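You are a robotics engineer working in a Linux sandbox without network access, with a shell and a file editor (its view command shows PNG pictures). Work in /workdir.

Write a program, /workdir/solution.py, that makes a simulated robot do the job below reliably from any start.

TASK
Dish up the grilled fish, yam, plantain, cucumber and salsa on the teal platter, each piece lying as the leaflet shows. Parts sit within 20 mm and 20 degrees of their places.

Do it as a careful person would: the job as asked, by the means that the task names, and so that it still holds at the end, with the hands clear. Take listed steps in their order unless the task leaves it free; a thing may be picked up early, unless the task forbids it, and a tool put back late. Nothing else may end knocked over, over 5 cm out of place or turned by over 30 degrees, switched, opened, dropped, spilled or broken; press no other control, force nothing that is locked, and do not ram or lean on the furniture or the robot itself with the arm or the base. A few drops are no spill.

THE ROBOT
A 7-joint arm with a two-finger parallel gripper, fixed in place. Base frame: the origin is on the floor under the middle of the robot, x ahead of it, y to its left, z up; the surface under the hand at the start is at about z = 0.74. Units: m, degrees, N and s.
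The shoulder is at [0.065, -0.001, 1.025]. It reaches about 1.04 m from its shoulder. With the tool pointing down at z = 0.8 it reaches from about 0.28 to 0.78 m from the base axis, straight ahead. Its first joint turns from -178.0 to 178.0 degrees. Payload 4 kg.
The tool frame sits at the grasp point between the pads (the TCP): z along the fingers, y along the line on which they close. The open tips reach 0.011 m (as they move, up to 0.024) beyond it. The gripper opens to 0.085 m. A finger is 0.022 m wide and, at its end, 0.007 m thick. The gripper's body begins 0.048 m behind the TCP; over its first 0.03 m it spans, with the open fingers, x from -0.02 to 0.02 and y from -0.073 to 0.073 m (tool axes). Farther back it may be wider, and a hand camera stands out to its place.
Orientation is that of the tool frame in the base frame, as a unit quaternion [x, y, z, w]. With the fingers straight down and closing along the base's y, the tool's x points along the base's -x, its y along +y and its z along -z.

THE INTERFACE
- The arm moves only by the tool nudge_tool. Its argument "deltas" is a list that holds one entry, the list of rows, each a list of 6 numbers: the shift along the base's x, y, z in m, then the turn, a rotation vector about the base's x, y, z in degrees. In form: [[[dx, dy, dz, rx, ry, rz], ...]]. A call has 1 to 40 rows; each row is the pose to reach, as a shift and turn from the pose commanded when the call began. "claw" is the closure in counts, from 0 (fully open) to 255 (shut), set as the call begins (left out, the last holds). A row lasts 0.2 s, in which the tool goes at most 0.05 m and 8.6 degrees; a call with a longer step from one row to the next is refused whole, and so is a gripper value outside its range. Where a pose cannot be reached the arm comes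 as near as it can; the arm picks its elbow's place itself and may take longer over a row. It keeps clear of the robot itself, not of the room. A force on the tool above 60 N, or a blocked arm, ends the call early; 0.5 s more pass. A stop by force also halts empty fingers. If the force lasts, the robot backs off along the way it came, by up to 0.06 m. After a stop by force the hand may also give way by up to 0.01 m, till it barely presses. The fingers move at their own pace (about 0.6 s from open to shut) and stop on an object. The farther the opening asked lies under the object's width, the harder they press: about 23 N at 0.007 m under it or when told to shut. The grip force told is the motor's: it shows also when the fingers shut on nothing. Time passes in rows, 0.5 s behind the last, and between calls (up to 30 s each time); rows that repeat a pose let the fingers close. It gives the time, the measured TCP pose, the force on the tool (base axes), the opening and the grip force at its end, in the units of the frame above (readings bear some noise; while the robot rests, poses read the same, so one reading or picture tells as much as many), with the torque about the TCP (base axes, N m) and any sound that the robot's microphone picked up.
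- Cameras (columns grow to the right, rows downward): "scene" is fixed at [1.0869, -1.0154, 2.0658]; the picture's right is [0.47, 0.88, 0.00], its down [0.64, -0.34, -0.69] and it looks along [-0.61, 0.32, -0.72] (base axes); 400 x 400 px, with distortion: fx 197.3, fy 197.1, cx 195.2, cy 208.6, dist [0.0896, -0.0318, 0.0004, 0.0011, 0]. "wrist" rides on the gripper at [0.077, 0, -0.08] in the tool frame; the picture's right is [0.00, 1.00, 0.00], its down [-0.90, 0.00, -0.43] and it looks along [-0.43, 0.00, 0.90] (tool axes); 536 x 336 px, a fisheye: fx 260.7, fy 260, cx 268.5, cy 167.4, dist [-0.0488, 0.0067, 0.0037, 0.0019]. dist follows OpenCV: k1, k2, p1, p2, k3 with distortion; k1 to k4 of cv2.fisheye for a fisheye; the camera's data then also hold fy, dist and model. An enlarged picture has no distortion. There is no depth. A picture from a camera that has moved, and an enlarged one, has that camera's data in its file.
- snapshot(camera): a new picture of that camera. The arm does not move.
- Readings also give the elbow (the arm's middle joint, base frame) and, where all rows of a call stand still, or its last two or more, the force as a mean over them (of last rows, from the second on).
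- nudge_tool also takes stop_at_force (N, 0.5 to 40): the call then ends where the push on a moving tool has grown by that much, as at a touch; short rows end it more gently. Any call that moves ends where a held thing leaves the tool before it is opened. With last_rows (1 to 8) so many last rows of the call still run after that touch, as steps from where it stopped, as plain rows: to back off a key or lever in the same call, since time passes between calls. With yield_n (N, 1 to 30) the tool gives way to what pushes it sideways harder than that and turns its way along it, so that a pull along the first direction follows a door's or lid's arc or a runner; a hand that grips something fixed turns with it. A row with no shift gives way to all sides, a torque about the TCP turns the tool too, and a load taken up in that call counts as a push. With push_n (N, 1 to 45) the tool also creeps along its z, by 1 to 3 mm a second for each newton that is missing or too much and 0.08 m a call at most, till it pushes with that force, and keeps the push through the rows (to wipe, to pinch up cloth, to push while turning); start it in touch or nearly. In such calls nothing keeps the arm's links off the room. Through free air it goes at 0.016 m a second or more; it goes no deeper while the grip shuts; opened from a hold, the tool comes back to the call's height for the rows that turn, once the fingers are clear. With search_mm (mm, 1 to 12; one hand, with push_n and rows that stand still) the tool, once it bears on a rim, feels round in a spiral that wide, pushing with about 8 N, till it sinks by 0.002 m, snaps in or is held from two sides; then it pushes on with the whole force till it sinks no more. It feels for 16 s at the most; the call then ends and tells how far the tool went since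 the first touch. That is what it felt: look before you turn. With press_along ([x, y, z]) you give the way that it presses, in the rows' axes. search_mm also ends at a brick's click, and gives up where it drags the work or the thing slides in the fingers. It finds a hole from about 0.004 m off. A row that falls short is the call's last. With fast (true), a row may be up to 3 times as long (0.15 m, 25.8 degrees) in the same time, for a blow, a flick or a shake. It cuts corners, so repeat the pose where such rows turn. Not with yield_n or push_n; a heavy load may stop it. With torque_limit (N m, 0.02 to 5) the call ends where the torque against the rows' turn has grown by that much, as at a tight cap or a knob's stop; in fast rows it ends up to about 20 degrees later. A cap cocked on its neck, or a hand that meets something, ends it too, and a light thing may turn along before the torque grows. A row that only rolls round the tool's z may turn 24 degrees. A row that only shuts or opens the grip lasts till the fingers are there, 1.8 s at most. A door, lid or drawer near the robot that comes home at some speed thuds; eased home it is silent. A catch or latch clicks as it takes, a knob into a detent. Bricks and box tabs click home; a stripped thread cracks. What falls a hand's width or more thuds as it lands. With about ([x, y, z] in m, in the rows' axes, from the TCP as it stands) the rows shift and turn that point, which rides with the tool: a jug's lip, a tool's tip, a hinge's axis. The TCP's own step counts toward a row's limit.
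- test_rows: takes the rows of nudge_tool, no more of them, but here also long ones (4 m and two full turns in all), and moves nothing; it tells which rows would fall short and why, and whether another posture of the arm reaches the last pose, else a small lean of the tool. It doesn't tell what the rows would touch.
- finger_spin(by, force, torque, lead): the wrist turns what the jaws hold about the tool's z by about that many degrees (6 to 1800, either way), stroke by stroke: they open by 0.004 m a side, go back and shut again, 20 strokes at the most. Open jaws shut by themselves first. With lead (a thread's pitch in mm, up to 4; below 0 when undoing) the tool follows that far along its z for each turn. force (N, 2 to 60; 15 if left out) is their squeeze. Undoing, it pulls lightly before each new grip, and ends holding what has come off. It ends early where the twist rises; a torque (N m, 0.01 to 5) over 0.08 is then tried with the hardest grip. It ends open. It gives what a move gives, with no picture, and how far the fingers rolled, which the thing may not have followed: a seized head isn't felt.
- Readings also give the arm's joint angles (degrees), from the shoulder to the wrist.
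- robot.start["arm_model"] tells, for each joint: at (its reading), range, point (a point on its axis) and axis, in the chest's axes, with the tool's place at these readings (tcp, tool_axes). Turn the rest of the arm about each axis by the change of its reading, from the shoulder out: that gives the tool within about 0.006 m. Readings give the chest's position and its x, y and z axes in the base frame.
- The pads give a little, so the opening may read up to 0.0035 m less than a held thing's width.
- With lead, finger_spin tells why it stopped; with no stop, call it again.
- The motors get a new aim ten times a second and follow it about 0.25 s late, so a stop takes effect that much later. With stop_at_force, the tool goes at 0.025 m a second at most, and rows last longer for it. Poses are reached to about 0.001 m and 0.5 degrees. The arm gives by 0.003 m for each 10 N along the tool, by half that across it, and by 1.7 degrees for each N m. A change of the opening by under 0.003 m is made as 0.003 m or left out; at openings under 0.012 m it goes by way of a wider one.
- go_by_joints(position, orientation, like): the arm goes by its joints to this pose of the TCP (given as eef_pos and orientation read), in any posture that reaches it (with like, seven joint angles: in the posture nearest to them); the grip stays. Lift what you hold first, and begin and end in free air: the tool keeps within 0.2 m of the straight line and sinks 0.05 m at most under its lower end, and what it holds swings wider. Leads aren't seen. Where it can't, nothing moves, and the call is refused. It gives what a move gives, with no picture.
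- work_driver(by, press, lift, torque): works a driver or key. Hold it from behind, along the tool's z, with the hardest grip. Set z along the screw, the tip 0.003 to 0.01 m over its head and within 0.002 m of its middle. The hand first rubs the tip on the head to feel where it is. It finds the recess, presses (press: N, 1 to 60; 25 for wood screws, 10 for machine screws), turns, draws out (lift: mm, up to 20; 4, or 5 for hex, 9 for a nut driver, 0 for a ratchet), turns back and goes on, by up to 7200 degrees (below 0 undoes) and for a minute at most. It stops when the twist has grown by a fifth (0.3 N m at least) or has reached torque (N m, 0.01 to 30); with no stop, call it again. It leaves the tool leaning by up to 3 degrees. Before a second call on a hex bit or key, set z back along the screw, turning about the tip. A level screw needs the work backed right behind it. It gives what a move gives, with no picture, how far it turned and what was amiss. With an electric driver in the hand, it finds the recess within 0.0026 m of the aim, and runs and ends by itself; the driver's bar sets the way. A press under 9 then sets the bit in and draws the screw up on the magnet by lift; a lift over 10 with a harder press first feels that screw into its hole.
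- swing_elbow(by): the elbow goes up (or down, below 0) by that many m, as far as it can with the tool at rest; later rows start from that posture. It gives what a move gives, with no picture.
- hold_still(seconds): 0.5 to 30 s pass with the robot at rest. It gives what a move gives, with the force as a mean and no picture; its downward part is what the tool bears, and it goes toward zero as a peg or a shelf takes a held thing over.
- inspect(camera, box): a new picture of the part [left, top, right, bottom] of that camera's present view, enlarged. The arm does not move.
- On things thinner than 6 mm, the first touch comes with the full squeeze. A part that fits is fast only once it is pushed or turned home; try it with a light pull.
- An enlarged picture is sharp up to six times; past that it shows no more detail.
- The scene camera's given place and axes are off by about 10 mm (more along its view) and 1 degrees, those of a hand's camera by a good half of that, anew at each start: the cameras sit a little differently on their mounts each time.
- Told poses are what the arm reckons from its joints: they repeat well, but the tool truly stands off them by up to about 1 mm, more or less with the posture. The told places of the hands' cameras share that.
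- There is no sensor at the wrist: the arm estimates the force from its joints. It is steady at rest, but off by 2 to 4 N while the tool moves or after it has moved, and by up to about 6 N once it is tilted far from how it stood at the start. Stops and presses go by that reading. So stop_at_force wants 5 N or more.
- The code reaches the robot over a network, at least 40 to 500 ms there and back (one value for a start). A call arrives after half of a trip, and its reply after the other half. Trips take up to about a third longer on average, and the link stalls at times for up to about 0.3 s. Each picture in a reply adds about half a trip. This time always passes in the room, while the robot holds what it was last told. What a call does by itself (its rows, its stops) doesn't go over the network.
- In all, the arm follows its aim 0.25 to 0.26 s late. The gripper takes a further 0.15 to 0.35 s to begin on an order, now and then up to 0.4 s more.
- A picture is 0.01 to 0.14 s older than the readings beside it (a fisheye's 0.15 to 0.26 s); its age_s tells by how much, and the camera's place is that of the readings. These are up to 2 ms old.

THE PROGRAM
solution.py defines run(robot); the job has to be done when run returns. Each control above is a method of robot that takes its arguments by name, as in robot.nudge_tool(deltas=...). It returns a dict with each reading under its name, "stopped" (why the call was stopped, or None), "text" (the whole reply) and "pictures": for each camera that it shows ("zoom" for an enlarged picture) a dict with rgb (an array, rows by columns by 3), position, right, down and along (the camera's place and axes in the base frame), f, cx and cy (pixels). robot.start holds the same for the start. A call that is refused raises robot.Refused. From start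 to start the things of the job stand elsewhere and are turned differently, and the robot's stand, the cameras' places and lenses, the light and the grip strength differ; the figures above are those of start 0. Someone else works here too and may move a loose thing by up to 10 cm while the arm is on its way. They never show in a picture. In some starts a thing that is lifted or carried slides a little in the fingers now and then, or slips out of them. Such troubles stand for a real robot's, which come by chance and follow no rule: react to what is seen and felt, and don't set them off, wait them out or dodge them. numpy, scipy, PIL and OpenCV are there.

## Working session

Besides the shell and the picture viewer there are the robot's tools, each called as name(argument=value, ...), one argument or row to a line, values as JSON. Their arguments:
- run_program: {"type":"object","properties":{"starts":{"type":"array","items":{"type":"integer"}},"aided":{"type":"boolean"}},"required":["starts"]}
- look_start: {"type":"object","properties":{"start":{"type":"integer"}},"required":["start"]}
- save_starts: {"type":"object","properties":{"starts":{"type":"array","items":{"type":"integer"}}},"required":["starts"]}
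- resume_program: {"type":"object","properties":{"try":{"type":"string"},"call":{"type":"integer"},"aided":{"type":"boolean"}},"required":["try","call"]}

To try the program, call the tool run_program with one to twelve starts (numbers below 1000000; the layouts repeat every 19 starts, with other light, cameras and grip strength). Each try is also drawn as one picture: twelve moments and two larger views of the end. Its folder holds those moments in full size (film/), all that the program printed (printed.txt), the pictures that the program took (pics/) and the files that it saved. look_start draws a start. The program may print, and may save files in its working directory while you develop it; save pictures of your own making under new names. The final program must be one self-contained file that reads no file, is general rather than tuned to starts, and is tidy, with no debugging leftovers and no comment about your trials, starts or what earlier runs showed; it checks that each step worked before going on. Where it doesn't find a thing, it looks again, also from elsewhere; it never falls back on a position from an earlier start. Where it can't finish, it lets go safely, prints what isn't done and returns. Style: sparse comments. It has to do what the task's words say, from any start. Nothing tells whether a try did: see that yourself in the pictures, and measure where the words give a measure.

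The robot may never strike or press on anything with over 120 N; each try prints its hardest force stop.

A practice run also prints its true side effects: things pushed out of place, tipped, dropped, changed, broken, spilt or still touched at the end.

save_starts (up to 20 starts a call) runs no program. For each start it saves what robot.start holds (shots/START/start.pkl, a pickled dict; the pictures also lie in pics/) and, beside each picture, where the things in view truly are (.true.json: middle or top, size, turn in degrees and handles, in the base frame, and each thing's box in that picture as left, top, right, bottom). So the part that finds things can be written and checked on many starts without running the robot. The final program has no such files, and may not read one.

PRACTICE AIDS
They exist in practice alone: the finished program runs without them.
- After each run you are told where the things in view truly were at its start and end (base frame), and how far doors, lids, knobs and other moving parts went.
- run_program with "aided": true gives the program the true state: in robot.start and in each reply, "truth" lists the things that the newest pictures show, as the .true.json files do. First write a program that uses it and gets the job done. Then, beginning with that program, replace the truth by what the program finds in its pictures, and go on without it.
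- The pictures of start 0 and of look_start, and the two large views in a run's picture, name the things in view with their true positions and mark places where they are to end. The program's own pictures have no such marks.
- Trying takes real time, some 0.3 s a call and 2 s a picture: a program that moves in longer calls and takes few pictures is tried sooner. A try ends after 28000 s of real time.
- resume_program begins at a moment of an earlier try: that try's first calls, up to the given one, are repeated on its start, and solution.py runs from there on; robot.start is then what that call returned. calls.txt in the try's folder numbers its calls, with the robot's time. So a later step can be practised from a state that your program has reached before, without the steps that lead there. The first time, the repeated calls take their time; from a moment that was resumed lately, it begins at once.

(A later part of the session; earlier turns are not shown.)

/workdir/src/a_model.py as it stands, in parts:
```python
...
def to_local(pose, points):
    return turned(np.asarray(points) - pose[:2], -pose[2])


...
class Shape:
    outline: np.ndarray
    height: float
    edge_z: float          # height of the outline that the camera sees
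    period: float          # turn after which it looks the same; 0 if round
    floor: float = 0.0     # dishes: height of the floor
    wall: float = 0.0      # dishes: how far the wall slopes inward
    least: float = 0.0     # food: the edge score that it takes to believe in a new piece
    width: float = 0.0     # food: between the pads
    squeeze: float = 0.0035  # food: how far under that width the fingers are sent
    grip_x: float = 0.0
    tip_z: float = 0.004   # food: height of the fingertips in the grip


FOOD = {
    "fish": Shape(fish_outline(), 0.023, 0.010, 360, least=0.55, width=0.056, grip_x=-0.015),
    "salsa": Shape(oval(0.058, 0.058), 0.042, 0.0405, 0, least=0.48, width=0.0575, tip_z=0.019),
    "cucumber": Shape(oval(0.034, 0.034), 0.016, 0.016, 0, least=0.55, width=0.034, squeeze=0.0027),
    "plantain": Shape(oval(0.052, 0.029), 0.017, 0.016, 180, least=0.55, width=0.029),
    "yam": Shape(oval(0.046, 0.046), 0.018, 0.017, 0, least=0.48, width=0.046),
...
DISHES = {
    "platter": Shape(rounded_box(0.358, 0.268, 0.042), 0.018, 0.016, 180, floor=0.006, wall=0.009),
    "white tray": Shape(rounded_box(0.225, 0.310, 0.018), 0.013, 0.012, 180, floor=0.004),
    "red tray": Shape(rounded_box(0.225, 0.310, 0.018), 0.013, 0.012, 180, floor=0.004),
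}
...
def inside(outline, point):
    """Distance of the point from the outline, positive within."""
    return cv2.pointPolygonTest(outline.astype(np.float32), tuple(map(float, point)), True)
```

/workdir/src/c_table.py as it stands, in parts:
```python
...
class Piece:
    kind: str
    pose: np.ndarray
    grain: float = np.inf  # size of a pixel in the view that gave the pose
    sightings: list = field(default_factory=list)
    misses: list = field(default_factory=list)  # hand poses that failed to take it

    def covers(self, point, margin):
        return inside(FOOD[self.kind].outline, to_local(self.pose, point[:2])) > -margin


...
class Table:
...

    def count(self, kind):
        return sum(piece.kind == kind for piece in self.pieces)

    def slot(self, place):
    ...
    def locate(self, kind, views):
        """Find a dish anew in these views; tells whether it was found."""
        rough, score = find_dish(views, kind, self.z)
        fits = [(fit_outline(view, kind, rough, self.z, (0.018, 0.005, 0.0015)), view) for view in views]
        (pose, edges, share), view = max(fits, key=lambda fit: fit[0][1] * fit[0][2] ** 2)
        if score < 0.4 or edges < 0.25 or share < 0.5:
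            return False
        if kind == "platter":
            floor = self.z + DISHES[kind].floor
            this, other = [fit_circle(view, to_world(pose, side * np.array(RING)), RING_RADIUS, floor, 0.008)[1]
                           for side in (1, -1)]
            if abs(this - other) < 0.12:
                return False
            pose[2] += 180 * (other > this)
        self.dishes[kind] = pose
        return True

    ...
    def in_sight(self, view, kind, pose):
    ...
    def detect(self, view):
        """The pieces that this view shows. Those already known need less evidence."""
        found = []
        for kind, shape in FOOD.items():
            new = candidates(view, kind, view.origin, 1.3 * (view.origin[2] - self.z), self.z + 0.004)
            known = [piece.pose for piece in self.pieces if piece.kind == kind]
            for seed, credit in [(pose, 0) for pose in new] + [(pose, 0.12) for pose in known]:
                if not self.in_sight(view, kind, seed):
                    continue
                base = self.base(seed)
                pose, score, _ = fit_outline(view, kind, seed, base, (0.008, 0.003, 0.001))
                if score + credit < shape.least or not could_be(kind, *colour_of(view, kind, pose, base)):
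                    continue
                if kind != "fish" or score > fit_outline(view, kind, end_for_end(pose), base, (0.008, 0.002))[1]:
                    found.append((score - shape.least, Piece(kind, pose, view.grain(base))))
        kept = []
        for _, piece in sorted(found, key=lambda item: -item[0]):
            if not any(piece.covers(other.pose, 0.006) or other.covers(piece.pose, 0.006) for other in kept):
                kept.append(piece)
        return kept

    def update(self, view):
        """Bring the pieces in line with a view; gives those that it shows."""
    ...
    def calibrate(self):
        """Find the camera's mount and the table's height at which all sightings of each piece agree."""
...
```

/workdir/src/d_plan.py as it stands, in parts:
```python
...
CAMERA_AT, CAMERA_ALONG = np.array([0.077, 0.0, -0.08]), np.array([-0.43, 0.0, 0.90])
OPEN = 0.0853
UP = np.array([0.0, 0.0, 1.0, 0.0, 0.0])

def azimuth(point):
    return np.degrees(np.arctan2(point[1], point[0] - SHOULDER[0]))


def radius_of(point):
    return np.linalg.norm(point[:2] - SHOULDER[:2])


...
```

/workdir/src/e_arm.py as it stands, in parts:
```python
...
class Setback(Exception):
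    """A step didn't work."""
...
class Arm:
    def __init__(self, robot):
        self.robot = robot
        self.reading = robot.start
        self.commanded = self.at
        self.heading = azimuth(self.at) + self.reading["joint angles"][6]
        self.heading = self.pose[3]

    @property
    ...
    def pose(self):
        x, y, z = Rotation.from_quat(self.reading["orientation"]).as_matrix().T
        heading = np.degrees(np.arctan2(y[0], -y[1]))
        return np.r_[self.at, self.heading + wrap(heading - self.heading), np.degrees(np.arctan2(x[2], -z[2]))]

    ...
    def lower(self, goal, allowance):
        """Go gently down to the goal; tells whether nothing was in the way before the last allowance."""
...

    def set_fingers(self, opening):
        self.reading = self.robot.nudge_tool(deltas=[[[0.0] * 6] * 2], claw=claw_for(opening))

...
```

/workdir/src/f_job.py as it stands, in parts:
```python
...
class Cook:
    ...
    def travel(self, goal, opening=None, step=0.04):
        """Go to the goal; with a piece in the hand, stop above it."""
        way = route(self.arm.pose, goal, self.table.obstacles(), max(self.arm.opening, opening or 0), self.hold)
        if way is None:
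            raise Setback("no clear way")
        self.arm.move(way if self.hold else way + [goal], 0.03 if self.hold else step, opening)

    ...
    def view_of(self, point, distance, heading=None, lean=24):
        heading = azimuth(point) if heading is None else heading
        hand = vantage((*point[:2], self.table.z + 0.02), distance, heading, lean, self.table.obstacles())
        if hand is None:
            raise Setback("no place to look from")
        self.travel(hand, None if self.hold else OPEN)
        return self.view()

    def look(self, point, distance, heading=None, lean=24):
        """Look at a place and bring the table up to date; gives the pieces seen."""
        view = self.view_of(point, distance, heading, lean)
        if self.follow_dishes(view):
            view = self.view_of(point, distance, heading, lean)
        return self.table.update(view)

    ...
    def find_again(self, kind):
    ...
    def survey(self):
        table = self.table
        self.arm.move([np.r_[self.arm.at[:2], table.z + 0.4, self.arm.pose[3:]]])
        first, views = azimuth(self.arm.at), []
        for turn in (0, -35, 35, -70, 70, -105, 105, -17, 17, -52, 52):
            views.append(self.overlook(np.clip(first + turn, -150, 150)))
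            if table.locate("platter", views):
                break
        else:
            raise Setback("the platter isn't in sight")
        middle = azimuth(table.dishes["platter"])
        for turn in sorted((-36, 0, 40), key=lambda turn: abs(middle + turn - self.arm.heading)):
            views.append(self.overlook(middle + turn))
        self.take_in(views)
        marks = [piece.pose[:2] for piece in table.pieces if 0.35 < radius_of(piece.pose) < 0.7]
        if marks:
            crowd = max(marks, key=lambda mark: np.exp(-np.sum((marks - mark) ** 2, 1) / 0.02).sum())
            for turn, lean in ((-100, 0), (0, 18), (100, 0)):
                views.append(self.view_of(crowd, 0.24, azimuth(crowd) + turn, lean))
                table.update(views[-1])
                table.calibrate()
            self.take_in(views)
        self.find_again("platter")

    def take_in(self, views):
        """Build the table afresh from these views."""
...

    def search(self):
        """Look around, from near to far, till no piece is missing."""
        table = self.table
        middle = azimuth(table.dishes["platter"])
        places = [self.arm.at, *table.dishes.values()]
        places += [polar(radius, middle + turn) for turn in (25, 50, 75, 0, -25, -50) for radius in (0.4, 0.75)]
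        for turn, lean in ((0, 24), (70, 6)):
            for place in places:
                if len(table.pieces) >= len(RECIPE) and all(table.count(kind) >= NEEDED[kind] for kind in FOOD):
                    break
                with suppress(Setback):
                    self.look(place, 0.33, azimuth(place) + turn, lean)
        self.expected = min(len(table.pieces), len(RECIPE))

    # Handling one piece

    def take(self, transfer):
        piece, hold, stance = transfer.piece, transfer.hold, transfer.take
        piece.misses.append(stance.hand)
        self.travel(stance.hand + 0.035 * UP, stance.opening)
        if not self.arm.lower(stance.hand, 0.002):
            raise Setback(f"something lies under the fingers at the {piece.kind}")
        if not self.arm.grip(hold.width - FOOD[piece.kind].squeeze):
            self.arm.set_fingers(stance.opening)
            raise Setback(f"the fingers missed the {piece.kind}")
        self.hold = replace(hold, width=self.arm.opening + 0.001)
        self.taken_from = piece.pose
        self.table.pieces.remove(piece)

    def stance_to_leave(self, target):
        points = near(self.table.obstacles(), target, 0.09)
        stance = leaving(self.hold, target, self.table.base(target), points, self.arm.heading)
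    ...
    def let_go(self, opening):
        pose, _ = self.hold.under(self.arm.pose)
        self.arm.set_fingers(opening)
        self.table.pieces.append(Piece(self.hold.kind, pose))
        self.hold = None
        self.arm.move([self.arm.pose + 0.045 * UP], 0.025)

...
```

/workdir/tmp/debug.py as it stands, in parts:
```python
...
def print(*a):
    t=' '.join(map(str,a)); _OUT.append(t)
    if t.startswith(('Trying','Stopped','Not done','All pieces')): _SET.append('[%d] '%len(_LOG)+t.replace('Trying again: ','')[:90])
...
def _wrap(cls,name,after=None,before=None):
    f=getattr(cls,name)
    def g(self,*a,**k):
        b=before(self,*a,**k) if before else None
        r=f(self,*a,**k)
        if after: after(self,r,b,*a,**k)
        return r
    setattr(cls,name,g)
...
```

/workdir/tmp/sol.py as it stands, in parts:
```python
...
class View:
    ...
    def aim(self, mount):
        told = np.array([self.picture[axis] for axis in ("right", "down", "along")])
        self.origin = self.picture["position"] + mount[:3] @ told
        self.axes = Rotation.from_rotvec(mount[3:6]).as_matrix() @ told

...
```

```bash
cd /workdir; python -c "
import pickle,numpy as np
D=pickle.load(open('runs/037_start18/D.pkl','rb'))
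for m in range(3):
  for k,s,c,dry,rep,st,far in D:
    if k==m:
      ask=85*(1-c/255)
      print(k,s,c,'dry',np.round(np.array(dry)-ask,2),'rep',np.round(np.array(rep)-ask,2),'st',np.round(np.array(st)-85*(1-s/255),1),'far',np.round(np.array(far)-ask-5,1))
"; ls runs/03[3-6]*; for d in runs/033* runs/03[456]*; do echo $d; head -c 2500 $d/printed.txt; done
```

```text
0 53 95 dry [ 0.77 -0.33] rep [-0.33 -0.33 -0.33] st [-0. -0. -0. -0. -0. -0.] far [ 0.9 -0.2]
0 59 95 dry [ 0.77  0.77 -0.33] rep [-0.33 -0.33 -0.33] st [-0. -0. -0. -0. -0. -0. -0.] far [ 0.9 -0.2]
0 45 98 dry [ 0.67  0.67  0.67 -0.33] rep [-0.33 -0.33 -0.33] st [0. 0. 0. 0. 0. 0. 0. 0.] far [ 0.8 -0.2]
0 47 95 dry [ 0.77  0.77  0.77 -0.33] rep [-0.33 -0.33 -0.33] st [0.1 0.1 0.1 0.1 0.1 0.1 0.1 0.1] far [ 0.9 -0.2]
0 48 96 dry [ 1.1  1.1  1.1 -0.3] rep [-0.3 -0.3 -0.3] st [-0.3 -0.3 -0.3 -0.3 -0.3 -0.3 -0.3 -0.3] far [0.8 0.1]
0 46 96 dry [ 1.1 -0.3] rep [-0.3 -0.3 -0.3] st [0.3 0.3 0.3 0.3 0.3 0.3] far [0.8 0.1]
0 49 96 dry [ 1.1  1.1 -0.3] rep [-0.3 -0.3 -0.3] st [0. 0. 0. 0. 0. 0. 0.] far [ 0.8 -0.5]
0 52 96 dry [ 1.1  1.1 -0.3] rep [-0.3 -0.3 -0.3] st [0.3 0.3 0.3 0.3 0.3 0.3 0.3] far [0.8 0.1]
0 45 98 dry [0.67 0.67 0.67 0.67 0.07] rep [0.07 0.07 0.07] st [0.4 0.4 0.4 0.4 0.4 0.4 0.4 0.4 0.4] far [ 1.2 -0.2]
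0 58 98 dry [0.67 0.67 0.67 0.07] rep [0.07 0.07 0.07] st [0.6 0.6 0.6 0.6 0.6 0.6 0.6 0.6] far [ 1.2 -0.2]
0 53 95 dry [ 0.77 -0.63] rep [-0.63  0.77  0.77] st [0.7 0.7 0.7 0.7 0.7 0.7] far [0.5 0.5]
0 46 95 dry [ 0.77 -0.33] rep [-0.33 -0.33 -0.33] st [0.3 0.3 0.3 0.3 0.3 0.3] far [ 0.9 -0.2]
0 48 95 dry [ 0.77  0.77 -0.33] rep [-0.33 -0.63 -0.63] st [0.4 0.4 0.4 0.4 0.4 0.4 0.4] far [0.5 0.5]
0 50 95 dry [ 1.07  1.07 -0.33] rep [-0.33 -0.33 -0.33] st [-0. -0. -0. -0. -0. -0. -0.] far [0.9 0.2]
0 57 95 dry [ 0.77  0.77 -0.33] rep [-0.33 -0.33 -0.33] st [0. 0. 0. 0. 0. 0. 0.] far [ 0.9 -0.2]
0 59 98 dry [0.67 0.67 0.67 0.07] rep [0.07 0.07 0.07] st [-0. -0. -0. -0. -0. -0. -0. -0.] far [ 1.2 -0.2]
0 60 96 dry [ 1.1  1.1 -0.3] rep [-0.3 -0.3 -0.3] st [-0.1 -0.1 -0.1 -0.1 -0.1 -0.1 -0.1] far [0.8 0.1]
0 52 98 dry [ 0.67  0.67  0.67 -0.33] rep [-0.33 -0.33 -0.33] st [0.3 0.3 0.3 0.3 0.3 0.3 0.3 0.3] far [0.8 0.8]
0 49 96 dry [ 1.1  1.1 -0.3] rep [-0.3 -0.3 -0.3] st [0. 0. 0. 0. 0. 0. 0.] far [0.8 0.1]
0 58 98 dry [ 0.67  0.67  0.67 -0.33] rep [-0.33 -0.33 -0.33] st [0.3 0.3 0.3 0.3 0.3 0.3 0.3 0.3] far [ 0.8 -0.2]
1 45 93 dry [0.7 0.7 0.1] rep [0.1 0.1 0.1] st [0. 0. 0. 0. 0. 0. 0.] far [ 0.8 -0.2]
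1 59 95 dry [ 1.07  1.07  1.07 -0.33] rep [-0.33 -0.33 -0.33] st [-0. -0. -0. -0. -0. -0. -0. -0.] far [0.9 0.2]
1 59 97 dry [1.03 1.03 1.03 1.03 0.03] rep [0.03 0.03 0.03] st [0.3 0.3 0.3 0.3 0.3 0.3 0.3 0.3 0.3] far [ 1.1 -0.2]
1 52 99 dry [ 0.7  0.7  0.7  0.7 -0. ] rep [-0. -0. -0.] st [0.3 0.3 0.3 0.3 0.3 0.3 0.3 0.3 0.3] far [ 1.1 -0.2]
1 45 96 dry [ 1.1  1.1 -0.3] rep [-0.3 -0.3 -0.3] st [0. 0. 0. 0. 0. 0. 0.] far [0.8 0.1]
1 61 93 dry [ 0.7  0.7 -0.3] rep [-0.3 -0.3 -0.3] st [0.2 0.2 0.2 0.2 0.2 0.2 0.2] far [0.5 0.5]
1 50 96 dry [ 1.1 -0.3] rep [-0.3 -0.3 -0.3] st [0.4 0.4 0.4 0.4 0.4 0.4] far [0.8 0.1]
1 58 95 dry [ 1.07  1.07  1.07 -0.33] rep [-0.33 -0.33 -0.33] st [0.6 0.6 0.6 0.6 0.6 0.6 0.3 0.3] far [ 0.9 -0.2]
1 59 96 dry [ 1.1  1.1  1.1 -0.3] rep [-0.3 -0.3 -0.3] st [0.7 0.7 0.7 0.7 0.7 0.7 0.7 0.7] far [0.8 0.1]
1 55 99 dry [ 1.  1.  1.  1. -0.] rep [-0. -0. -0.] st [ 0.6  0.6  0.6  0.6  0.6  0.6  0.6 -0.1 -0.1] far [ 1.1 -0.2]
1 61 95 dry [ 0.77 -0.33] rep [-0.33 -0.33 -0.33] st [0.6 0.6 0.6 0.6 0.6 0.6] far [ 0.9 -0.2]
1 58 98 dry [ 0.67  0.67  0.67 -0.33] rep [-0.33 -0.33 -0.33] st [0.3 0.3 0.3 0.3 0.3 0.3 0.3 0.3] far [ 0.8 -0.2]
1 48 98 dry [ 0.67  0.67  0.67 -0.33] rep [-0.33 -0.33 -0.33] st [0.4 0.4 0.4 0.4 0.4 0.4 0.4 0.4] far [ 0.8 -0.2]
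1 49 98 dry [ 0.67  0.67  0.67 -0.33] rep [-0.33 -0.33 -0.33] st [0.7 0.7 0.7 0.7 0.7 0.7 0.7 0.7] far [ 0.8 -0.2]
1 61 93 dry [ 0.7 -0.3] rep [-0.3 -0.3 -0.3] st [0.2 0.2 0.2 0.2 0.2 0.2] far [ 0.5 -0.2]
1 61 96 dry [ 1.1 -0.3] rep [-0.3 -0.3 -0.3] st [0.2 0.2 0.2 0.2 0.2 0.2] far [0.8 0.1]
1 54 95 dry [ 1.07  1.07 -0.33] rep [-0.33 -0.33 -0.33] st [0.3 0.3 0.3 0.3 0.3 0.3 0.3] far [0.9 0.2]
1 59 96 dry [ 1.1  1.1  1.1 -0.3] rep [-0.3 -0.3 -0.3] st [0.7 0.7 0.7 0.7 0.7 0.7 0.7 0.7] far [0.8 0.1]
1 60 95 dry [ 0.77  0.77  0.77 -0.33] rep [-0.33 -0.33 -0.33] st [0.3 0.3 0.3 0.3 0.3 0.3 0.3 0.3] far [ 0.9 -0.2]
1 47 92 dry [ 0.77 -0.23] rep [-0.23 -0.23 -0.23] st [0.1 0.1 0.1 0.1 0.1 0.1] far [ 0.5 -0.1]
2 61 95 dry [ 0.77  0.77  0.77 -0.33] rep [-0.33 -0.33 -0.33] st [0.6 0.6 0.6 0.6 0.6 0.6 0.6 0.6] far [ 0.9 -0.2]
2 55 95 dry [ 0.77  0.77 -0.33] rep [-0.33 -0.33 -0.33] st [0.6 0.6 0.6 0.6 0.6 0.6 0.6] far [ 0.9 -0.2]
2 50 95 dry [ 1.07  1.07 -0.33] rep [-0.33 -0.33 -0.33] st [-0.  -0.  -0.  -0.  -0.  -0.3 -0.3] far [ 0.9 -0.2]
2 51 96 dry [ 1.1  1.1  1.1 -0.3] rep [-0.3 -0.3 -0.3] st [0. 0. 0. 0. 0. 0. 0. 0.] far [0.8 0.1]
2 49 96 dry [ 1.1  1.1  1.1 -0.3] rep [-0.3 -0.3 -0.3] st [0. 0. 0. 0. 0. 0. 0. 0.] far [0.8 0.1]
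2 49 96 dry [ 1.1  1.1  1.1 -0.3] rep [-0.3 -0.3 -0.3] st [0. 0. 0. 0. 0. 0. 0. 0.] far [0.8 0.1]
2 53 93 dry [0.7 0.1] rep [0.1 0.1 0.1] st [0.7 0.7 0.7 0.7 0.7 0.7] far [ 0.8 -0.2]
2 58 97 dry [ 0.33  0.33 -0.27] rep [-0.27  0.33  0.33] st [0.6 0.6 0.6 0.6 0.6 0.6 0.6] far [ 0.8 -0.6]
2 46 96 dry [ 1.1  1.1  1.1 -0.3] rep [-0.3 -0.3 -0.3] st [0.3 0.3 0.3 0.3 0.3 0.3 0.3 0.3] far [0.8 0.1]
2 50 99 dry [ 0.7  0.7  0.7  0.7 -0. ] rep [-0. -0. -0.] st [0.4 0.4 0.4 0.4 0.4 0.4 0.4 0.4 0.4] far [ 1.1 -0.2]
2 47 95 dry [ 0.77  0.77 -0.33] rep [-0.33 -0.33 -0.33] st [0.7 0.7 0.7 0.7 0.7 0.7 0.7] far [ 0.9 -0.2]
2 54 98 dry [ 0.67  0.67  0.67 -0.33] rep [-0.33 -0.33 -0.33] st [0.3 0.3 0.3 0.3 0.3 0.3 0.3 0.3] far [0.8 0.8]
2 59 97 dry [ 0.33  0.33 -0.27] rep [-0.27 -0.27 -0.27] st [ 0.3  0.3  0.3  0.3  0.3 -0.  -0. ] far [ 0.8 -0.6]
2 59 95 dry [ 0.77 -0.33] rep [-0.33 -0.33 -0.33] st [0.7 0.7 0.7 0.7 0.7 0.7] far [ 0.9 -0.2]
2 48 95 dry [ 1.07 -0.33] rep [-0.33 -0.33 -0.33] st [0.4 0.4 0.4 0.4 0.4 0.4] far [0.9 0.2]
2 45 96 dry [ 1.1  1.1  1.1 -0.3] rep [-0.3 -0.3 -0.3] st [0. 0. 0. 0. 0. 0. 0. 0.] far [0.8 0.1]
2 45 95 dry [ 0.77  0.77 -0.33] rep [-0.33 -0.33 -0.33] st [0. 0. 0. 0. 0. 0. 0.] far [ 0.9 -0.2]
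2 46 96 dry [ 1.1  1.1 -0.3] rep [-0.3 -0.3 -0.3] st [0.3 0.3 0.3 0.3 0.3 0.3 0.3] far [0.8 0.1]
2 59 95 dry [ 0.77  0.77  0.77 -0.33] rep [-0.33 -0.33 -0.33] st [-0. -0. -0. -0. -0. -0. -0. -0.] far [ 0.9 -0.2]
2 57 95 dry [ 0.77  0.77  0.77 -0.33] rep [-0.33 -0.33 -0.33] st [0. 0. 0. 0. 0. 0. 0. 0.] far [ 0.9 -0.2]
runs/033_start0:
D.pkl
calls.txt
film
film.png
pics
printed.txt
solution.py

runs/033_start1:
D.pkl
calls.txt
film
film.png
pics
printed.txt
solution.py

runs/033_start18:
D.pkl
calls.txt
film
film.png
pics
printed.txt
solution.py

runs/033_start2:
D.pkl
calls.txt
film
film.png
pics
printed.txt
solution.py

runs/034_start18:
calls.txt
film
film.png
pics
printed.txt
solution.py

runs/035_start0:
D.pkl
calls.txt
film
film.png
out.txt
pics
printed.txt
solution.py

runs/035_start18:
D.pkl
calls.txt
film
film.png
out.txt
pics
printed.txt
solution.py

runs/036_start0:
calls.txt
film
film.png
out.txt
pics
printed.txt
solution.py

runs/036_start18:
calls.txt
film
film.png
out.txt
pics
printed.txt
solution.py
runs/033_start0
54.3+0.1:1.3@1.9 53.3-0.2:1.5@3.5 54.7-0.3:0.9@1.9 53.7-0.6:1.5@2.7 55.0-0.2:0.6@0.2 54.7-0.3:-0.3@0.4! 51.7+0.0:1.0@2.3 51.7+0.0:1.0@2.0 51.7+0.0:1.0@2.2 52.7+0.0:0.9@1.4 51.3-0.1:1.4@3.0 51.7-0.5:1.0@2.4
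54.7-0.3:0.9@2.3 53.7-0.6:1.5@3.6 55.0-0.2:-0.2@0.3! 52.7+0.0:0.9@2.4 52.7-0.2:0.9@2.1 52.7-0.2:0.9@2.3 52.7-0.2:0.9@2.1 52.7-0.2:0.9@2.5 51.7-0.5:1.4@3.7 53.0-0.3:1.0@1.9 52.7+0.0:0.9@1.8 51.7+0.0:1.4@2.9
runs/033_start1
54.3-0.0:1.0@2.6 53.0-0.2:1.3@4.1 55.0-0.3:0.7@1.8 53.7-0.5:0.3@0.1! 52.0+0.1:0.1@0.0! 49.3-0.1:0.7@2.9 49.0-0.2:0.6@2.8 49.7-0.1:0.6@1.8 49.3-0.5:0.7@2.9 50.0-0.4:0.3@1.9T 49.3-0.1:0.7@1.7 49.0-0.2:0.6@3.1
54.7-0.4:0.6@1.9 53.3-0.1:1.0@4.0 55.0+0.3:0.7@1.3 54.7-0.4:0.6@1.6 55.0-0.3:0.7@1.7 54.7-0.4:0.6@2.1 55.0-0.3:0.7@2.0 54.7-0.4:0.6@2.2 54.0+0.0:0.7@2.6 54.7+0.0:0.6@1.4 54.3-0.3:1.0@2.6 53.0-0.2:1.3@4.3
runs/033_start18
54.3+0.1:0.8@2.2 53.3-0.6:0.8@4.8 55.0-0.3:0.8@2.0 53.7-0.7:1.0@3.8 54.7-0.3:0.4@0.1T! 52.3+0.1:0.1@0.7! 49.7-0.1:1.0@3.3 50.7-0.4:0.6@2.1 50.3-0.3:1.0@2.1 51.0-0.3:0.7@2.4 49.7-0.1:1.0@3.8 49.7-0.1:1.0@4.4
54.7-0.3:0.4@2.2 53.3-0.3:1.1@3.9 54.3-0.2:0.8@2.8 54.0+0.1:0.7@3.3 55.0-0.3:0.8@1.2 54.3+0.1:0.8@2.5 55.0-0.3:0.8@1.8 54.7-0.3:0.4@2.4 53.3-0.3:1.1@4.6 54.3+0.1:0.8@2.4 54.0+0.1:1.1@3.1 53.0-0.3:1.4@4.4
runs/033_start2
54.3+0.1:0.8@2.6 53.0-0.1:1.4@4.4 55.0-0.2:0.5@1.9 53.7-0.4:1.1@3.5 54.3+0.1:0.8@2.4 54.0+0.0:0.8@3.3 53.7-0.1:1.1@3.5 54.7-0.3:0.4@3.0 54.3-0.3:0.8@2.7 55.0-0.2:0.5@2.4 53.3-0.0:1.1@4.6 54.3-0.3:0.8@2.6
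54.0-0.4:0.8@3.0 53.7-0.1:1.1@3.8 54.7-0.3:0.4@2.8 54.3-0.3:0.8@2.9 55.0-0.2:0.5@1.7 54.3+0.1:0.8@2.6 55.0-0.2:0.5@2.2 54.7-0.3:0.4@2.8 53.3-0.0:1.1@5.1 54.3-0.3:0.8@3.1 54.0+0.0:0.8@3.3 53.7-0.1:1.1@3.2
runs/034_start18
0.3 58.5> 0.8:0.0 0.0 0.0 | 58.5> 0.9:0.0 0.0 0.0 | 57.1> 0.9:0.0 0.0 0.0 | 58.5> 0.9:0.0 0.0 0.0
0.7 58.5> 0.8:0.0 0.0 0.0 | 58.5> 0.8:0.0 0.0 0.0 | 57.1> 0.9:0.0 0.0 0.0 | 58.5> 0.9:0.0 0.0 0.0
1.0 58.5> 0.8:0.0 0.0 0.0 | 58.5> 0.9:0.0 0.0 0.0 | 57.1> 0.9:0.0 0.0 0.0 | 58.5> 0.8:0.0 0.0 0.0
1.3 58.5> 0.9:0.0 0.0 0.0 | 58.5> 0.9:0.0 0.0 0.0 | 57.1> 0.9:0.0 0.0 0.0 | 58.5> 0.8:0.0 0.0 0.0
1.7 58.5> 0.9:0.0 0.0 0.0 | 58.5> 1.4:3.4 3.4 3.4 | 57.1> 0.9:0.0 0.0 0.0 | 58.5> 0.8:0.0 0.0 0.0
2.0 58.5> 1.4:3.4 3.4 3.4 | 58.5> 1.4:3.4 3.4 3.4 | 57.1> 0.8:0.0 0.0 0.0 | 58.5> 1.4:3.4 3.4 3.4
2.3 58.5> 1.4:3.4 3.4 3.4 | 58.5> 1.4:3.4 3.4 3.4 | 57.1> 1.4:2.7 2.7 2.7 | 58.5> 1.4:3.4 3.4 3.4
2.7 58.5> 1.4:3.4 3.4 3.4 | 58.5> 1.4:3.4 3.4 3.4 | 57.1> 1.3:2.7 2.7 2.7 | 58.5> 1.4:3.4 3.4 3.4
3.0 58.5> 1.4:3.4 3.4 3.4 | 58.5> 1.4:3.4 3.4 3.4 | 57.1> 1.3:2.7 2.7 2.7 | 58.5> 1.4:3.4 3.4 3.4
3.3 58.5> 1.4:3.4 3.4 3.4 | 58.5> 1.4:4.1 4.1 4.1 | 57.1> 1.3:2.7 2.7 2.7 | 58.5> 1.3:3.4 3.4 3.4
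3.7 58.5> 1.4:4.1 4.1 4.1 | 58.5> 1.4:4.1 4.1 4.1 | 57.1> 1.4:2.7 2.7 2.7 | 58.5> 1.3:4.1 4.1 4.1
runs/035_start0
runs/035_start18
runs/036_start0
runs/036_start18
```

```bash
cd /workdir; sed -n '/^def run/,$p' runs/033_start18/solution.py | tail -45; sed -n '/^def run/,$p' runs/036_start18/solution.py | tail -32; cat runs/036_start18/out.txt | head -c 2500; echo;  cat runs/036_start0/out.txt | head -c 2500
```

```text
def run(robot):
    cook = Cook(robot)
    try:
        cook.survey()
        cook.dish_up()
    except (Setback, robot.Refused) as trouble:
        print("Stopped:", trouble)
    with suppress(Setback, robot.Refused):
        cook.withdraw()
    missing = Counter(kind for kind, _ in (cook.undone() if "platter" in cook.table.dishes else RECIPE))
    if missing:
        print("Not done:", ", ".join(f"{count} x {kind}" for kind, count in missing.items()), "not in place")
    else:
        print("All pieces lie on the platter as the leaflet shows.")
def run(robot):
    import pickle
    D=[]; rng=np.random.default_rng(1); C=lambda w:round(255*(1-w/85)); arm=Arm(robot)
    def go(c,n=1):
        t=arm.reading['time']; arm.reading=r=robot.nudge_tool(deltas=[[[0.0]*6]*n],claw=int(c)); return (r['time']-t,r['gripper_width']*1e3,r['gripper_force'])
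    def still():
        t=arm.reading['time']; arm.reading=r=robot.hold_still(seconds=1); return (r['time']-t,r['gripper_width']*1e3,r['gripper_force'])
    T=sorted({tuple(t['centre']):t for t in robot.start['truth'] if t['name']=='grilled fish'}.values(),key=lambda t:radius_of(np.array(t['centre'])))
    try:
      for t in T:
        pose=np.r_[t['centre'][:2],t['yaw']]; W=57; out=[]
        H=min(((h.cost+e,i,h) for i,h in enumerate(holds('fish')) for _,e in stances(h,pose,.744)),key=lambda x:x[0])[2]; h=H.hand_for(pose,.744)
        arm.move([np.r_[polar(.5,azimuth(arm.at)),.92,arm.pose[3:]],np.r_[polar(.5,azimuth(h)),.92,h[3:]],h+.07*UP,h+.035*UP],opening=.068)
        for i in range(12):
            if i%4==3:
                t=min((t for t in robot.snapshot(camera='wrist')['truth'] if t['name']=='grilled fish'),key=lambda t:np.linalg.norm(pose[:2]-t['centre'][:2]))
                pose=np.r_[t['centre'][:2],t['yaw']]; h=H.hand_for(pose,.744); arm.move([h+.035*UP])
            c=C(W-rng.uniform(1.3,3.0)); dry=[]
            while len(dry)<2 or dry[-2]-dry[-1]<.5:
                dry.append(go(c)[1]); go(51); c+=1
            c-=1
            arm.move([h],.01); b=go(c); e=still(); go(51); arm.move([h+.035*UP],.02); D.append((W,dry,c,b,e)); ask=85*(1-c/255)
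            We=e[1]+np.interp(e[2],[0,.5,1.2,2.6,5.1,6.5,12],[0,.3,.9,1.9,2.9,3.7,6])
            out.append('%.1f%+.1f:%.1f@%.1f'%(ask,dry[-1]-ask,e[1]-ask,e[2])+('T' if b[0]>1.75 else '')+('!' if We<W-1.5 else ''))
            if We<W-1.5: W=We
        print(' '.join(out)); arm.move([h+.1*UP])
    finally: pickle.dump(D,open('D.pkl','wb'))
    with suppress(Setback, robot.Refused):
        cook.withdraw()
    missing = Counter(kind for kind, _ in (cook.undone() if "platter" in cook.table.dishes else RECIPE))
    if missing:
        print("Not done:", ", ".join(f"{count} x {kind}" for kind, count in missing.items()), "not in place")
    else:
        print("All pieces lie on the platter as the leaflet shows.")
def run(robot):
    rng=np.random.default_rng(1); C=lambda w:round(255*(1-w/85)); arm=Arm(robot)
    def go(c,n=1):
        t=arm.reading['time']; arm.reading=r=robot.nudge_tool(deltas=[[[0.0]*6]*n],claw=int(c)); return (r['time']-t,r['gripper_width']*1e3,r['gripper_force'])
    def still(s=1):
        t=arm.reading['time']; arm.reading=r=robot.hold_still(seconds=s); return (r['time']-t,r['gripper_width']*1e3,r['gripper_force'])
    def fish(pose):
        return min((t for t in robot.snapshot(camera='wrist')['truth'] if t['name']=='grilled fish'),key=lambda t:np.linalg.norm(pose[:2]-t['centre'][:2]))
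    T=sorted({tuple(t['centre']):t for t in robot.start['truth'] if t['name']=='grilled fish'}.values(),key=lambda t:radius_of(np.array(t['centre'])))
    for k,t in enumerate(T):
        pose=np.r_[t['centre'][:2],t['yaw']]; out=[]
        H=min(((h.cost+e,i,h) for i,h in enumerate(holds('fish')) for _,e in stances(h,pose,.744)),key=lambda x:x[0])[2]; h=H.hand_for(pose,.744)
        arm.move([np.r_[polar(.5,azimuth(arm.at)),.92,arm.pose[3:]],np.r_[polar(.5,azimuth(h)),.92,h[3:]],h+.07*UP,h+.035*UP],opening=.068)
        out.append('lean %d'%H.lean)
        for i in range(10):
            h=H.hand_for(pose,.744); arm.move([h],.01)
            go(C(57.7)); arm.move([h+.017*UP],.01); a=go(C(rng.uniform(52,54))); a2=go(C(a[1]+1.4)); z0=arm.reading['ft_force'][2]
            arm.send(np.linspace(arm.pose,h,9)[1:]); b=(arm.opening*1e3,arm.reading['gripper_force'],arm.reading['ft_force'][2]-z0,(arm.at[2]-h[2])*1e3)
            e=go(C(b[0]))
            try: arm.move([h+.03*UP],.02); f=still(2); t=fish(pose); arm.move([h],.01)
            except Setback: f=(0,0,0); t=fish(pose); arm.move([h],.01)
            go(51); d=to_local(pose,t['centre'][:2])*1e3
            out.append('%.1f/%.1f > %.1f@%.1f z%.1f/%.1f %.1f@%.1f'%(a[1],a2[1],*b,f[1],f[2])+' %.0f,%.0f,%.0f T%d'%(*d,t['centre'][2]*1e3-785,t['tilt']))
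            t=fish(pose); pose=np.r_[t['centre'][:2],t['yaw']]
        open('out.txt','a').write('\n'.join(out)+'\n'); arm.move([h+.1*UP])
lean 6
53.0/53.0 > 54.4@3.2 z7.1/6.3 53.0@0.0 -0,-1,-30 T0
54.7/54.7 > 54.7@0.3 z-0.5/-2.2 54.7@0.0 0,0,-30 T0
52.0/52.0 > 53.7@4.0 z9.4/7.2 52.4@0.1 -1,-4,-30 T0
54.4/54.4 > 54.7@0.2 z4.5/3.3 54.4@0.0 1,2,-30 T0
52.7/52.7 > 54.1@3.6 z9.9/7.2 52.7@0.1 -1,-3,-30 T0
52.7/52.7 > 54.1@3.4 z8.8/6.9 52.7@0.0 0,-4,-30 T0
54.1/56.8 > 56.8@0.4 z1.7/0.1 56.8@0.0 1,-1,-30 T0
52.7/52.7 > 54.1@4.0 z9.3/6.7 52.7@0.0 -0,-4,-30 T0
53.0/53.0 > 54.1@3.3 z8.2/7.1 53.0@0.1 -0,-2,-30 T0
52.0/52.0 > 53.0@3.8 z8.7/7.9 52.0@0.0 0,-4,-30 T0
lean 30
54.1/54.1 > 54.4@0.3 z1.4/1.9 54.1@0.0 -1,1,-30 T0
53.0/53.0 > 54.4@4.7 z10.8/5.6 53.0@0.0 -1,4,-30 T0
52.7/52.7 > 53.0@1.8 z3.4/5.1 52.7@0.1 -1,4,-30 T0
54.1/56.8 > 56.8@0.0 z0.0/-0.8 56.8@0.0 -0,-1,-30 T0
52.7/52.7 > 52.7@0.0 z0.4/-0.9 52.7@0.1 0,5,-30 T0
53.0/53.0 > 54.1@3.4 z8.5/7.1 53.0@0.1 -0,-4,-30 T0
52.0/52.0 > 53.0@3.1 z9.6/8.2 52.0@0.1 -0,-3,-30 T0
53.0/53.0 > 54.1@3.0 z7.9/7.1 53.0@0.1 -0,-3,-30 T0
52.4/52.4 > 53.0@2.9 z7.7/7.8 52.4@0.0 -0,-3,-30 T0
52.4/52.4 > 52.4@0.3 z-0.8/0.7 52.4@0.1 -1,4,-30 T0

lean 0
53.1/53.1 > 54.8@2.7 z7.5/5.8 53.1@0.1 0,0,-30 T0
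54.4/54.4 > 55.6@3.1 z3.2/1.6 54.4@0.0 -1,8,-30 T0
52.7/52.7 > 54.8@4.5 z9.4/5.4 55.6@0.1 -0,-1,-30 T0
53.6/53.6 > 54.0@0.5 z0.5/-0.7 54.0@0.6 -1,-1,2 T16
53.1/53.1 > 54.4@2.9 z5.8/3.3 53.1@0.0 -0,4,-30 T0
53.6/53.6 > 55.2@3.6 z8.3/5.4 53.6@0.1 -1,-1,-30 T0
53.6/53.6 > 54.8@4.2 z4.1/3.2 53.6@0.0 -2,5,-30 T0
52.7/52.7 > 54.8@4.1 z9.1/5.7 0.0@0.0 2,1,-30 T0
52.7/52.7 > 52.7@0.2 z-0.5/-0.8 52.7@0.0 -0,2,-30 T0
52.5/55.2 > 55.2@0.2 z0.3/-0.3 55.2@0.0 -1,1,-30 T0
lean 12
54.4/54.4 > 54.4@0.7 z1.5/-0.1 54.4@0.1 1,1,-30 T0
53.6/53.6 > 53.6@0.1 z-0.8/-0.4 53.6@0.1 -0,4,-30 T0
52.7/52.7 > 54.0@2.5 z7.5/6.2 52.7@0.1 0,-1,-30 T0
53.6/53.6 > 55.2@2.9 z5.9/4.8 53.6@0.1 -1,-1,-30 T0
52.7/52.7 > 54.4@3.2 z5.4/5.2 52.7@0.1 0,0,-30 T0
52.7/52.7 > 53.1@1.0 z0.1/-1.7 53.1@0.1 -0,6,-30 T0
52.1/52.1 > 53.6@3.1 z9.3/6.0 52.1@0.1 -1,-2,-30 T0
52.5/52.5 > 54.0@2.7 z7.7/6.1 52.5@0.1 -1,-2,-30 T0
52.1/52.1 > 54.0@3.4 z10.0/5.8 52.1@0.1 1,-1,-30 T0
53.1/53.1 > 54.8@3.6 z5.8/5.2 53.1@0.1 1,0,-30 T0
```

```bash
cd /workdir; python - <<'E'
import re
def sub(f,a,b):
    s=open(f).read(); assert s.count(a)==1,(f,a,s.count(a)); open(f,'w').write(s.replace(a,b))
sub('src/a_model.py','''    squeeze: float = 0.0035  # food: how far under that width the fingers are sent
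''','''    squeeze: float = 0.0035  # food: how far under that width the fingers are sent
    tender: bool = False   # food: takes only the lightest grip
''')
sub('src/a_model.py','least=0.55, width=0.056, grip_x=-0.015),','least=0.55, width=0.056, squeeze=0.0023, tender=True,\n                  grip_x=-0.015),')
sub('src/a_model.py','width=0.034, squeeze=0.0027','width=0.034, squeeze=0.0045')
sub('src/e_arm.py','''        self.heading = azimuth(self.at) + self.reading["joint angles"][6]
        self.heading = self.pose[3]
''','''        self.heading = azimuth(self.at) + self.reading["joint angles"][6]
        self.heading = self.pose[3]
''')
s=open('src/e_arm.py').read()
s=s[:s.index('    def set_fingers')]+'''    def stroke(self, claw):
        self.reading = self.robot.nudge_tool(deltas=[[[0.0] * 6]], claw=claw)
        return self.opening

    def rehearse(self, wide, claw):
        """In free air, find the count near this one at which a stroke from wide ends just under its aim.

        The fingers go by whole millimetres. Ending over the aim on a piece, they follow up with a jerk.
        """
        ends = []
        for claw in range(claw - 2, claw + 2):
            ends.append(self.stroke(claw))
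            self.stroke(wide)
            if ends[0] - ends[-1] > 0.0005:
                break
        return claw + (ends[-1] < TRAVEL * (1 - claw / 255) - 0.0005)

    def grip(self, claw, tries):
        """Close to this count, and farther only while nothing is felt; tells whether a piece is held."""
        for more in range(tries):
            self.stroke(claw + 10 * more)
            if self.reading["gripper_force"] > 1.7:
                return True
        return False


def claw_for(opening):
    return int(np.clip(round(255 * (1 - opening / TRAVEL)), 0, 255))
'''
open('src/e_arm.py','w').write(s)
sub('src/d_plan.py','OPEN = 0.0853\n','OPEN = 0.085\n')
s=open('src/e_arm.py').read().replace('TRAVEL','OPEN'); open('src/e_arm.py','w').write(s)
sub('src/c_table.py','share < 0.5:\n            return False','share < 0.35:\n            return False')
sub('src/c_table.py','''    misses: list = field(default_factory=list)  # hand poses that failed to take it
''','''    misses: list = field(default_factory=list)  # hand poses that failed to take it
    slack: float = 0.0     # how much narrower it has proved than its kind
''')
sub('src/c_table.py','''    def count(self, kind):
        return sum(piece.kind == kind for piece in self.pieces)
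''','''    def off_dishes(self, point):
        return -max(inside(DISHES[kind].outline, to_local(pose, point[:2])) for kind, pose in self.dishes.items())

    def doubtful(self):
        """The pieces off the dishes that only one view has shown."""
        return [piece for piece in self.pieces if len(piece.sightings) == 1 and self.off_dishes(piece.pose) > 0]

    def count(self, kind):
        return sum(piece.kind == kind for piece in self.pieces)
''')
sub('src/c_table.py','''                if not self.in_sight(view, kind, seed):
                    continue
''','''                if not self.in_sight(view, kind, seed) or self.off_dishes(seed) > 0.2 or radius_of(seed) < 0.17:
                    continue
''')
sub('src/f_job.py','''        self.travel(stance.hand + 0.035 * UP, stance.opening)
        if not self.arm.lower(stance.hand, 0.002):
            raise Setback(f"something lies under the fingers at the {piece.kind}")
        if not self.arm.grip(hold.width - FOOD[piece.kind].squeeze):
            self.arm.set_fingers(stance.opening)
            raise Setback(f"the fingers missed the {piece.kind}")
''','''        self.travel(stance.hand + 0.035 * UP, stance.opening)
        shape, wide = FOOD[piece.kind], claw_for(stance.opening)
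        claw = claw_for(hold.width - shape.squeeze - piece.slack)
        if shape.tender:
            claw = self.arm.rehearse(wide, claw)
        if not self.arm.lower(stance.hand, 0.002):
            raise Setback(f"something lies under the fingers at the {piece.kind}")
        if not self.arm.grip(claw, 1 if shape.tender else 3):
            piece.slack += 0.001 * shape.tender
            self.arm.stroke(wide)
            raise Setback(f"the fingers missed the {piece.kind}")
''')
sub('src/f_job.py','self.arm.set_fingers(opening)','self.arm.stroke(claw_for(opening))')
sub('src/f_job.py','''                with suppress(Setback):
                    self.look(place, 0.33, azimuth(place) + turn, lean)
        self.expected''','''                with suppress(Setback):
                    self.look(place, 0.33, azimuth(place) + turn, lean)
                self.clear_doubts()
        self.expected''')
sub('src/f_job.py','''    def search(self):
''','''    def clear_doubts(self):
        """Keep a piece off the dishes only if a close look shows it again."""
        for piece in self.table.doubtful():
            if piece in self.table.doubtful():
                with suppress(Setback):
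                    self.look(piece.pose, 0.25)
            if piece in self.table.doubtful():
                self.table.pieces.remove(piece)

    def search(self):
''')
sub('src/f_job.py','''        self.find_again("platter")

    def take_in''','''        self.clear_doubts()
        self.find_again("platter")

    def take_in''')
sub('src/f_job.py','''                views.append(self.view_of(crowd, 0.24, azimuth(crowd) + turn, lean))
                table.update(views[-1])
                table.calibrate()
''','''                with suppress(Setback):
                    views.append(self.view_of(crowd, 0.24, azimuth(crowd) + turn, lean))
                    table.update(views[-1])
                    table.calibrate()
''')
E
cat >> tmp/debug.py <<'E'
_wrap(Arm,'stroke',lambda s,r,b,c:print('  stroke',c,'%.1f %+.1f F%.1f dt%.1f'%(85*(1-c/255),r*1e3-85*(1-c/255),s.reading['gripper_force'],s.reading['time']-b)),lambda s,c:s.reading['time'])
E
tmp/build.sh
```

```text
1324 solution.py
```

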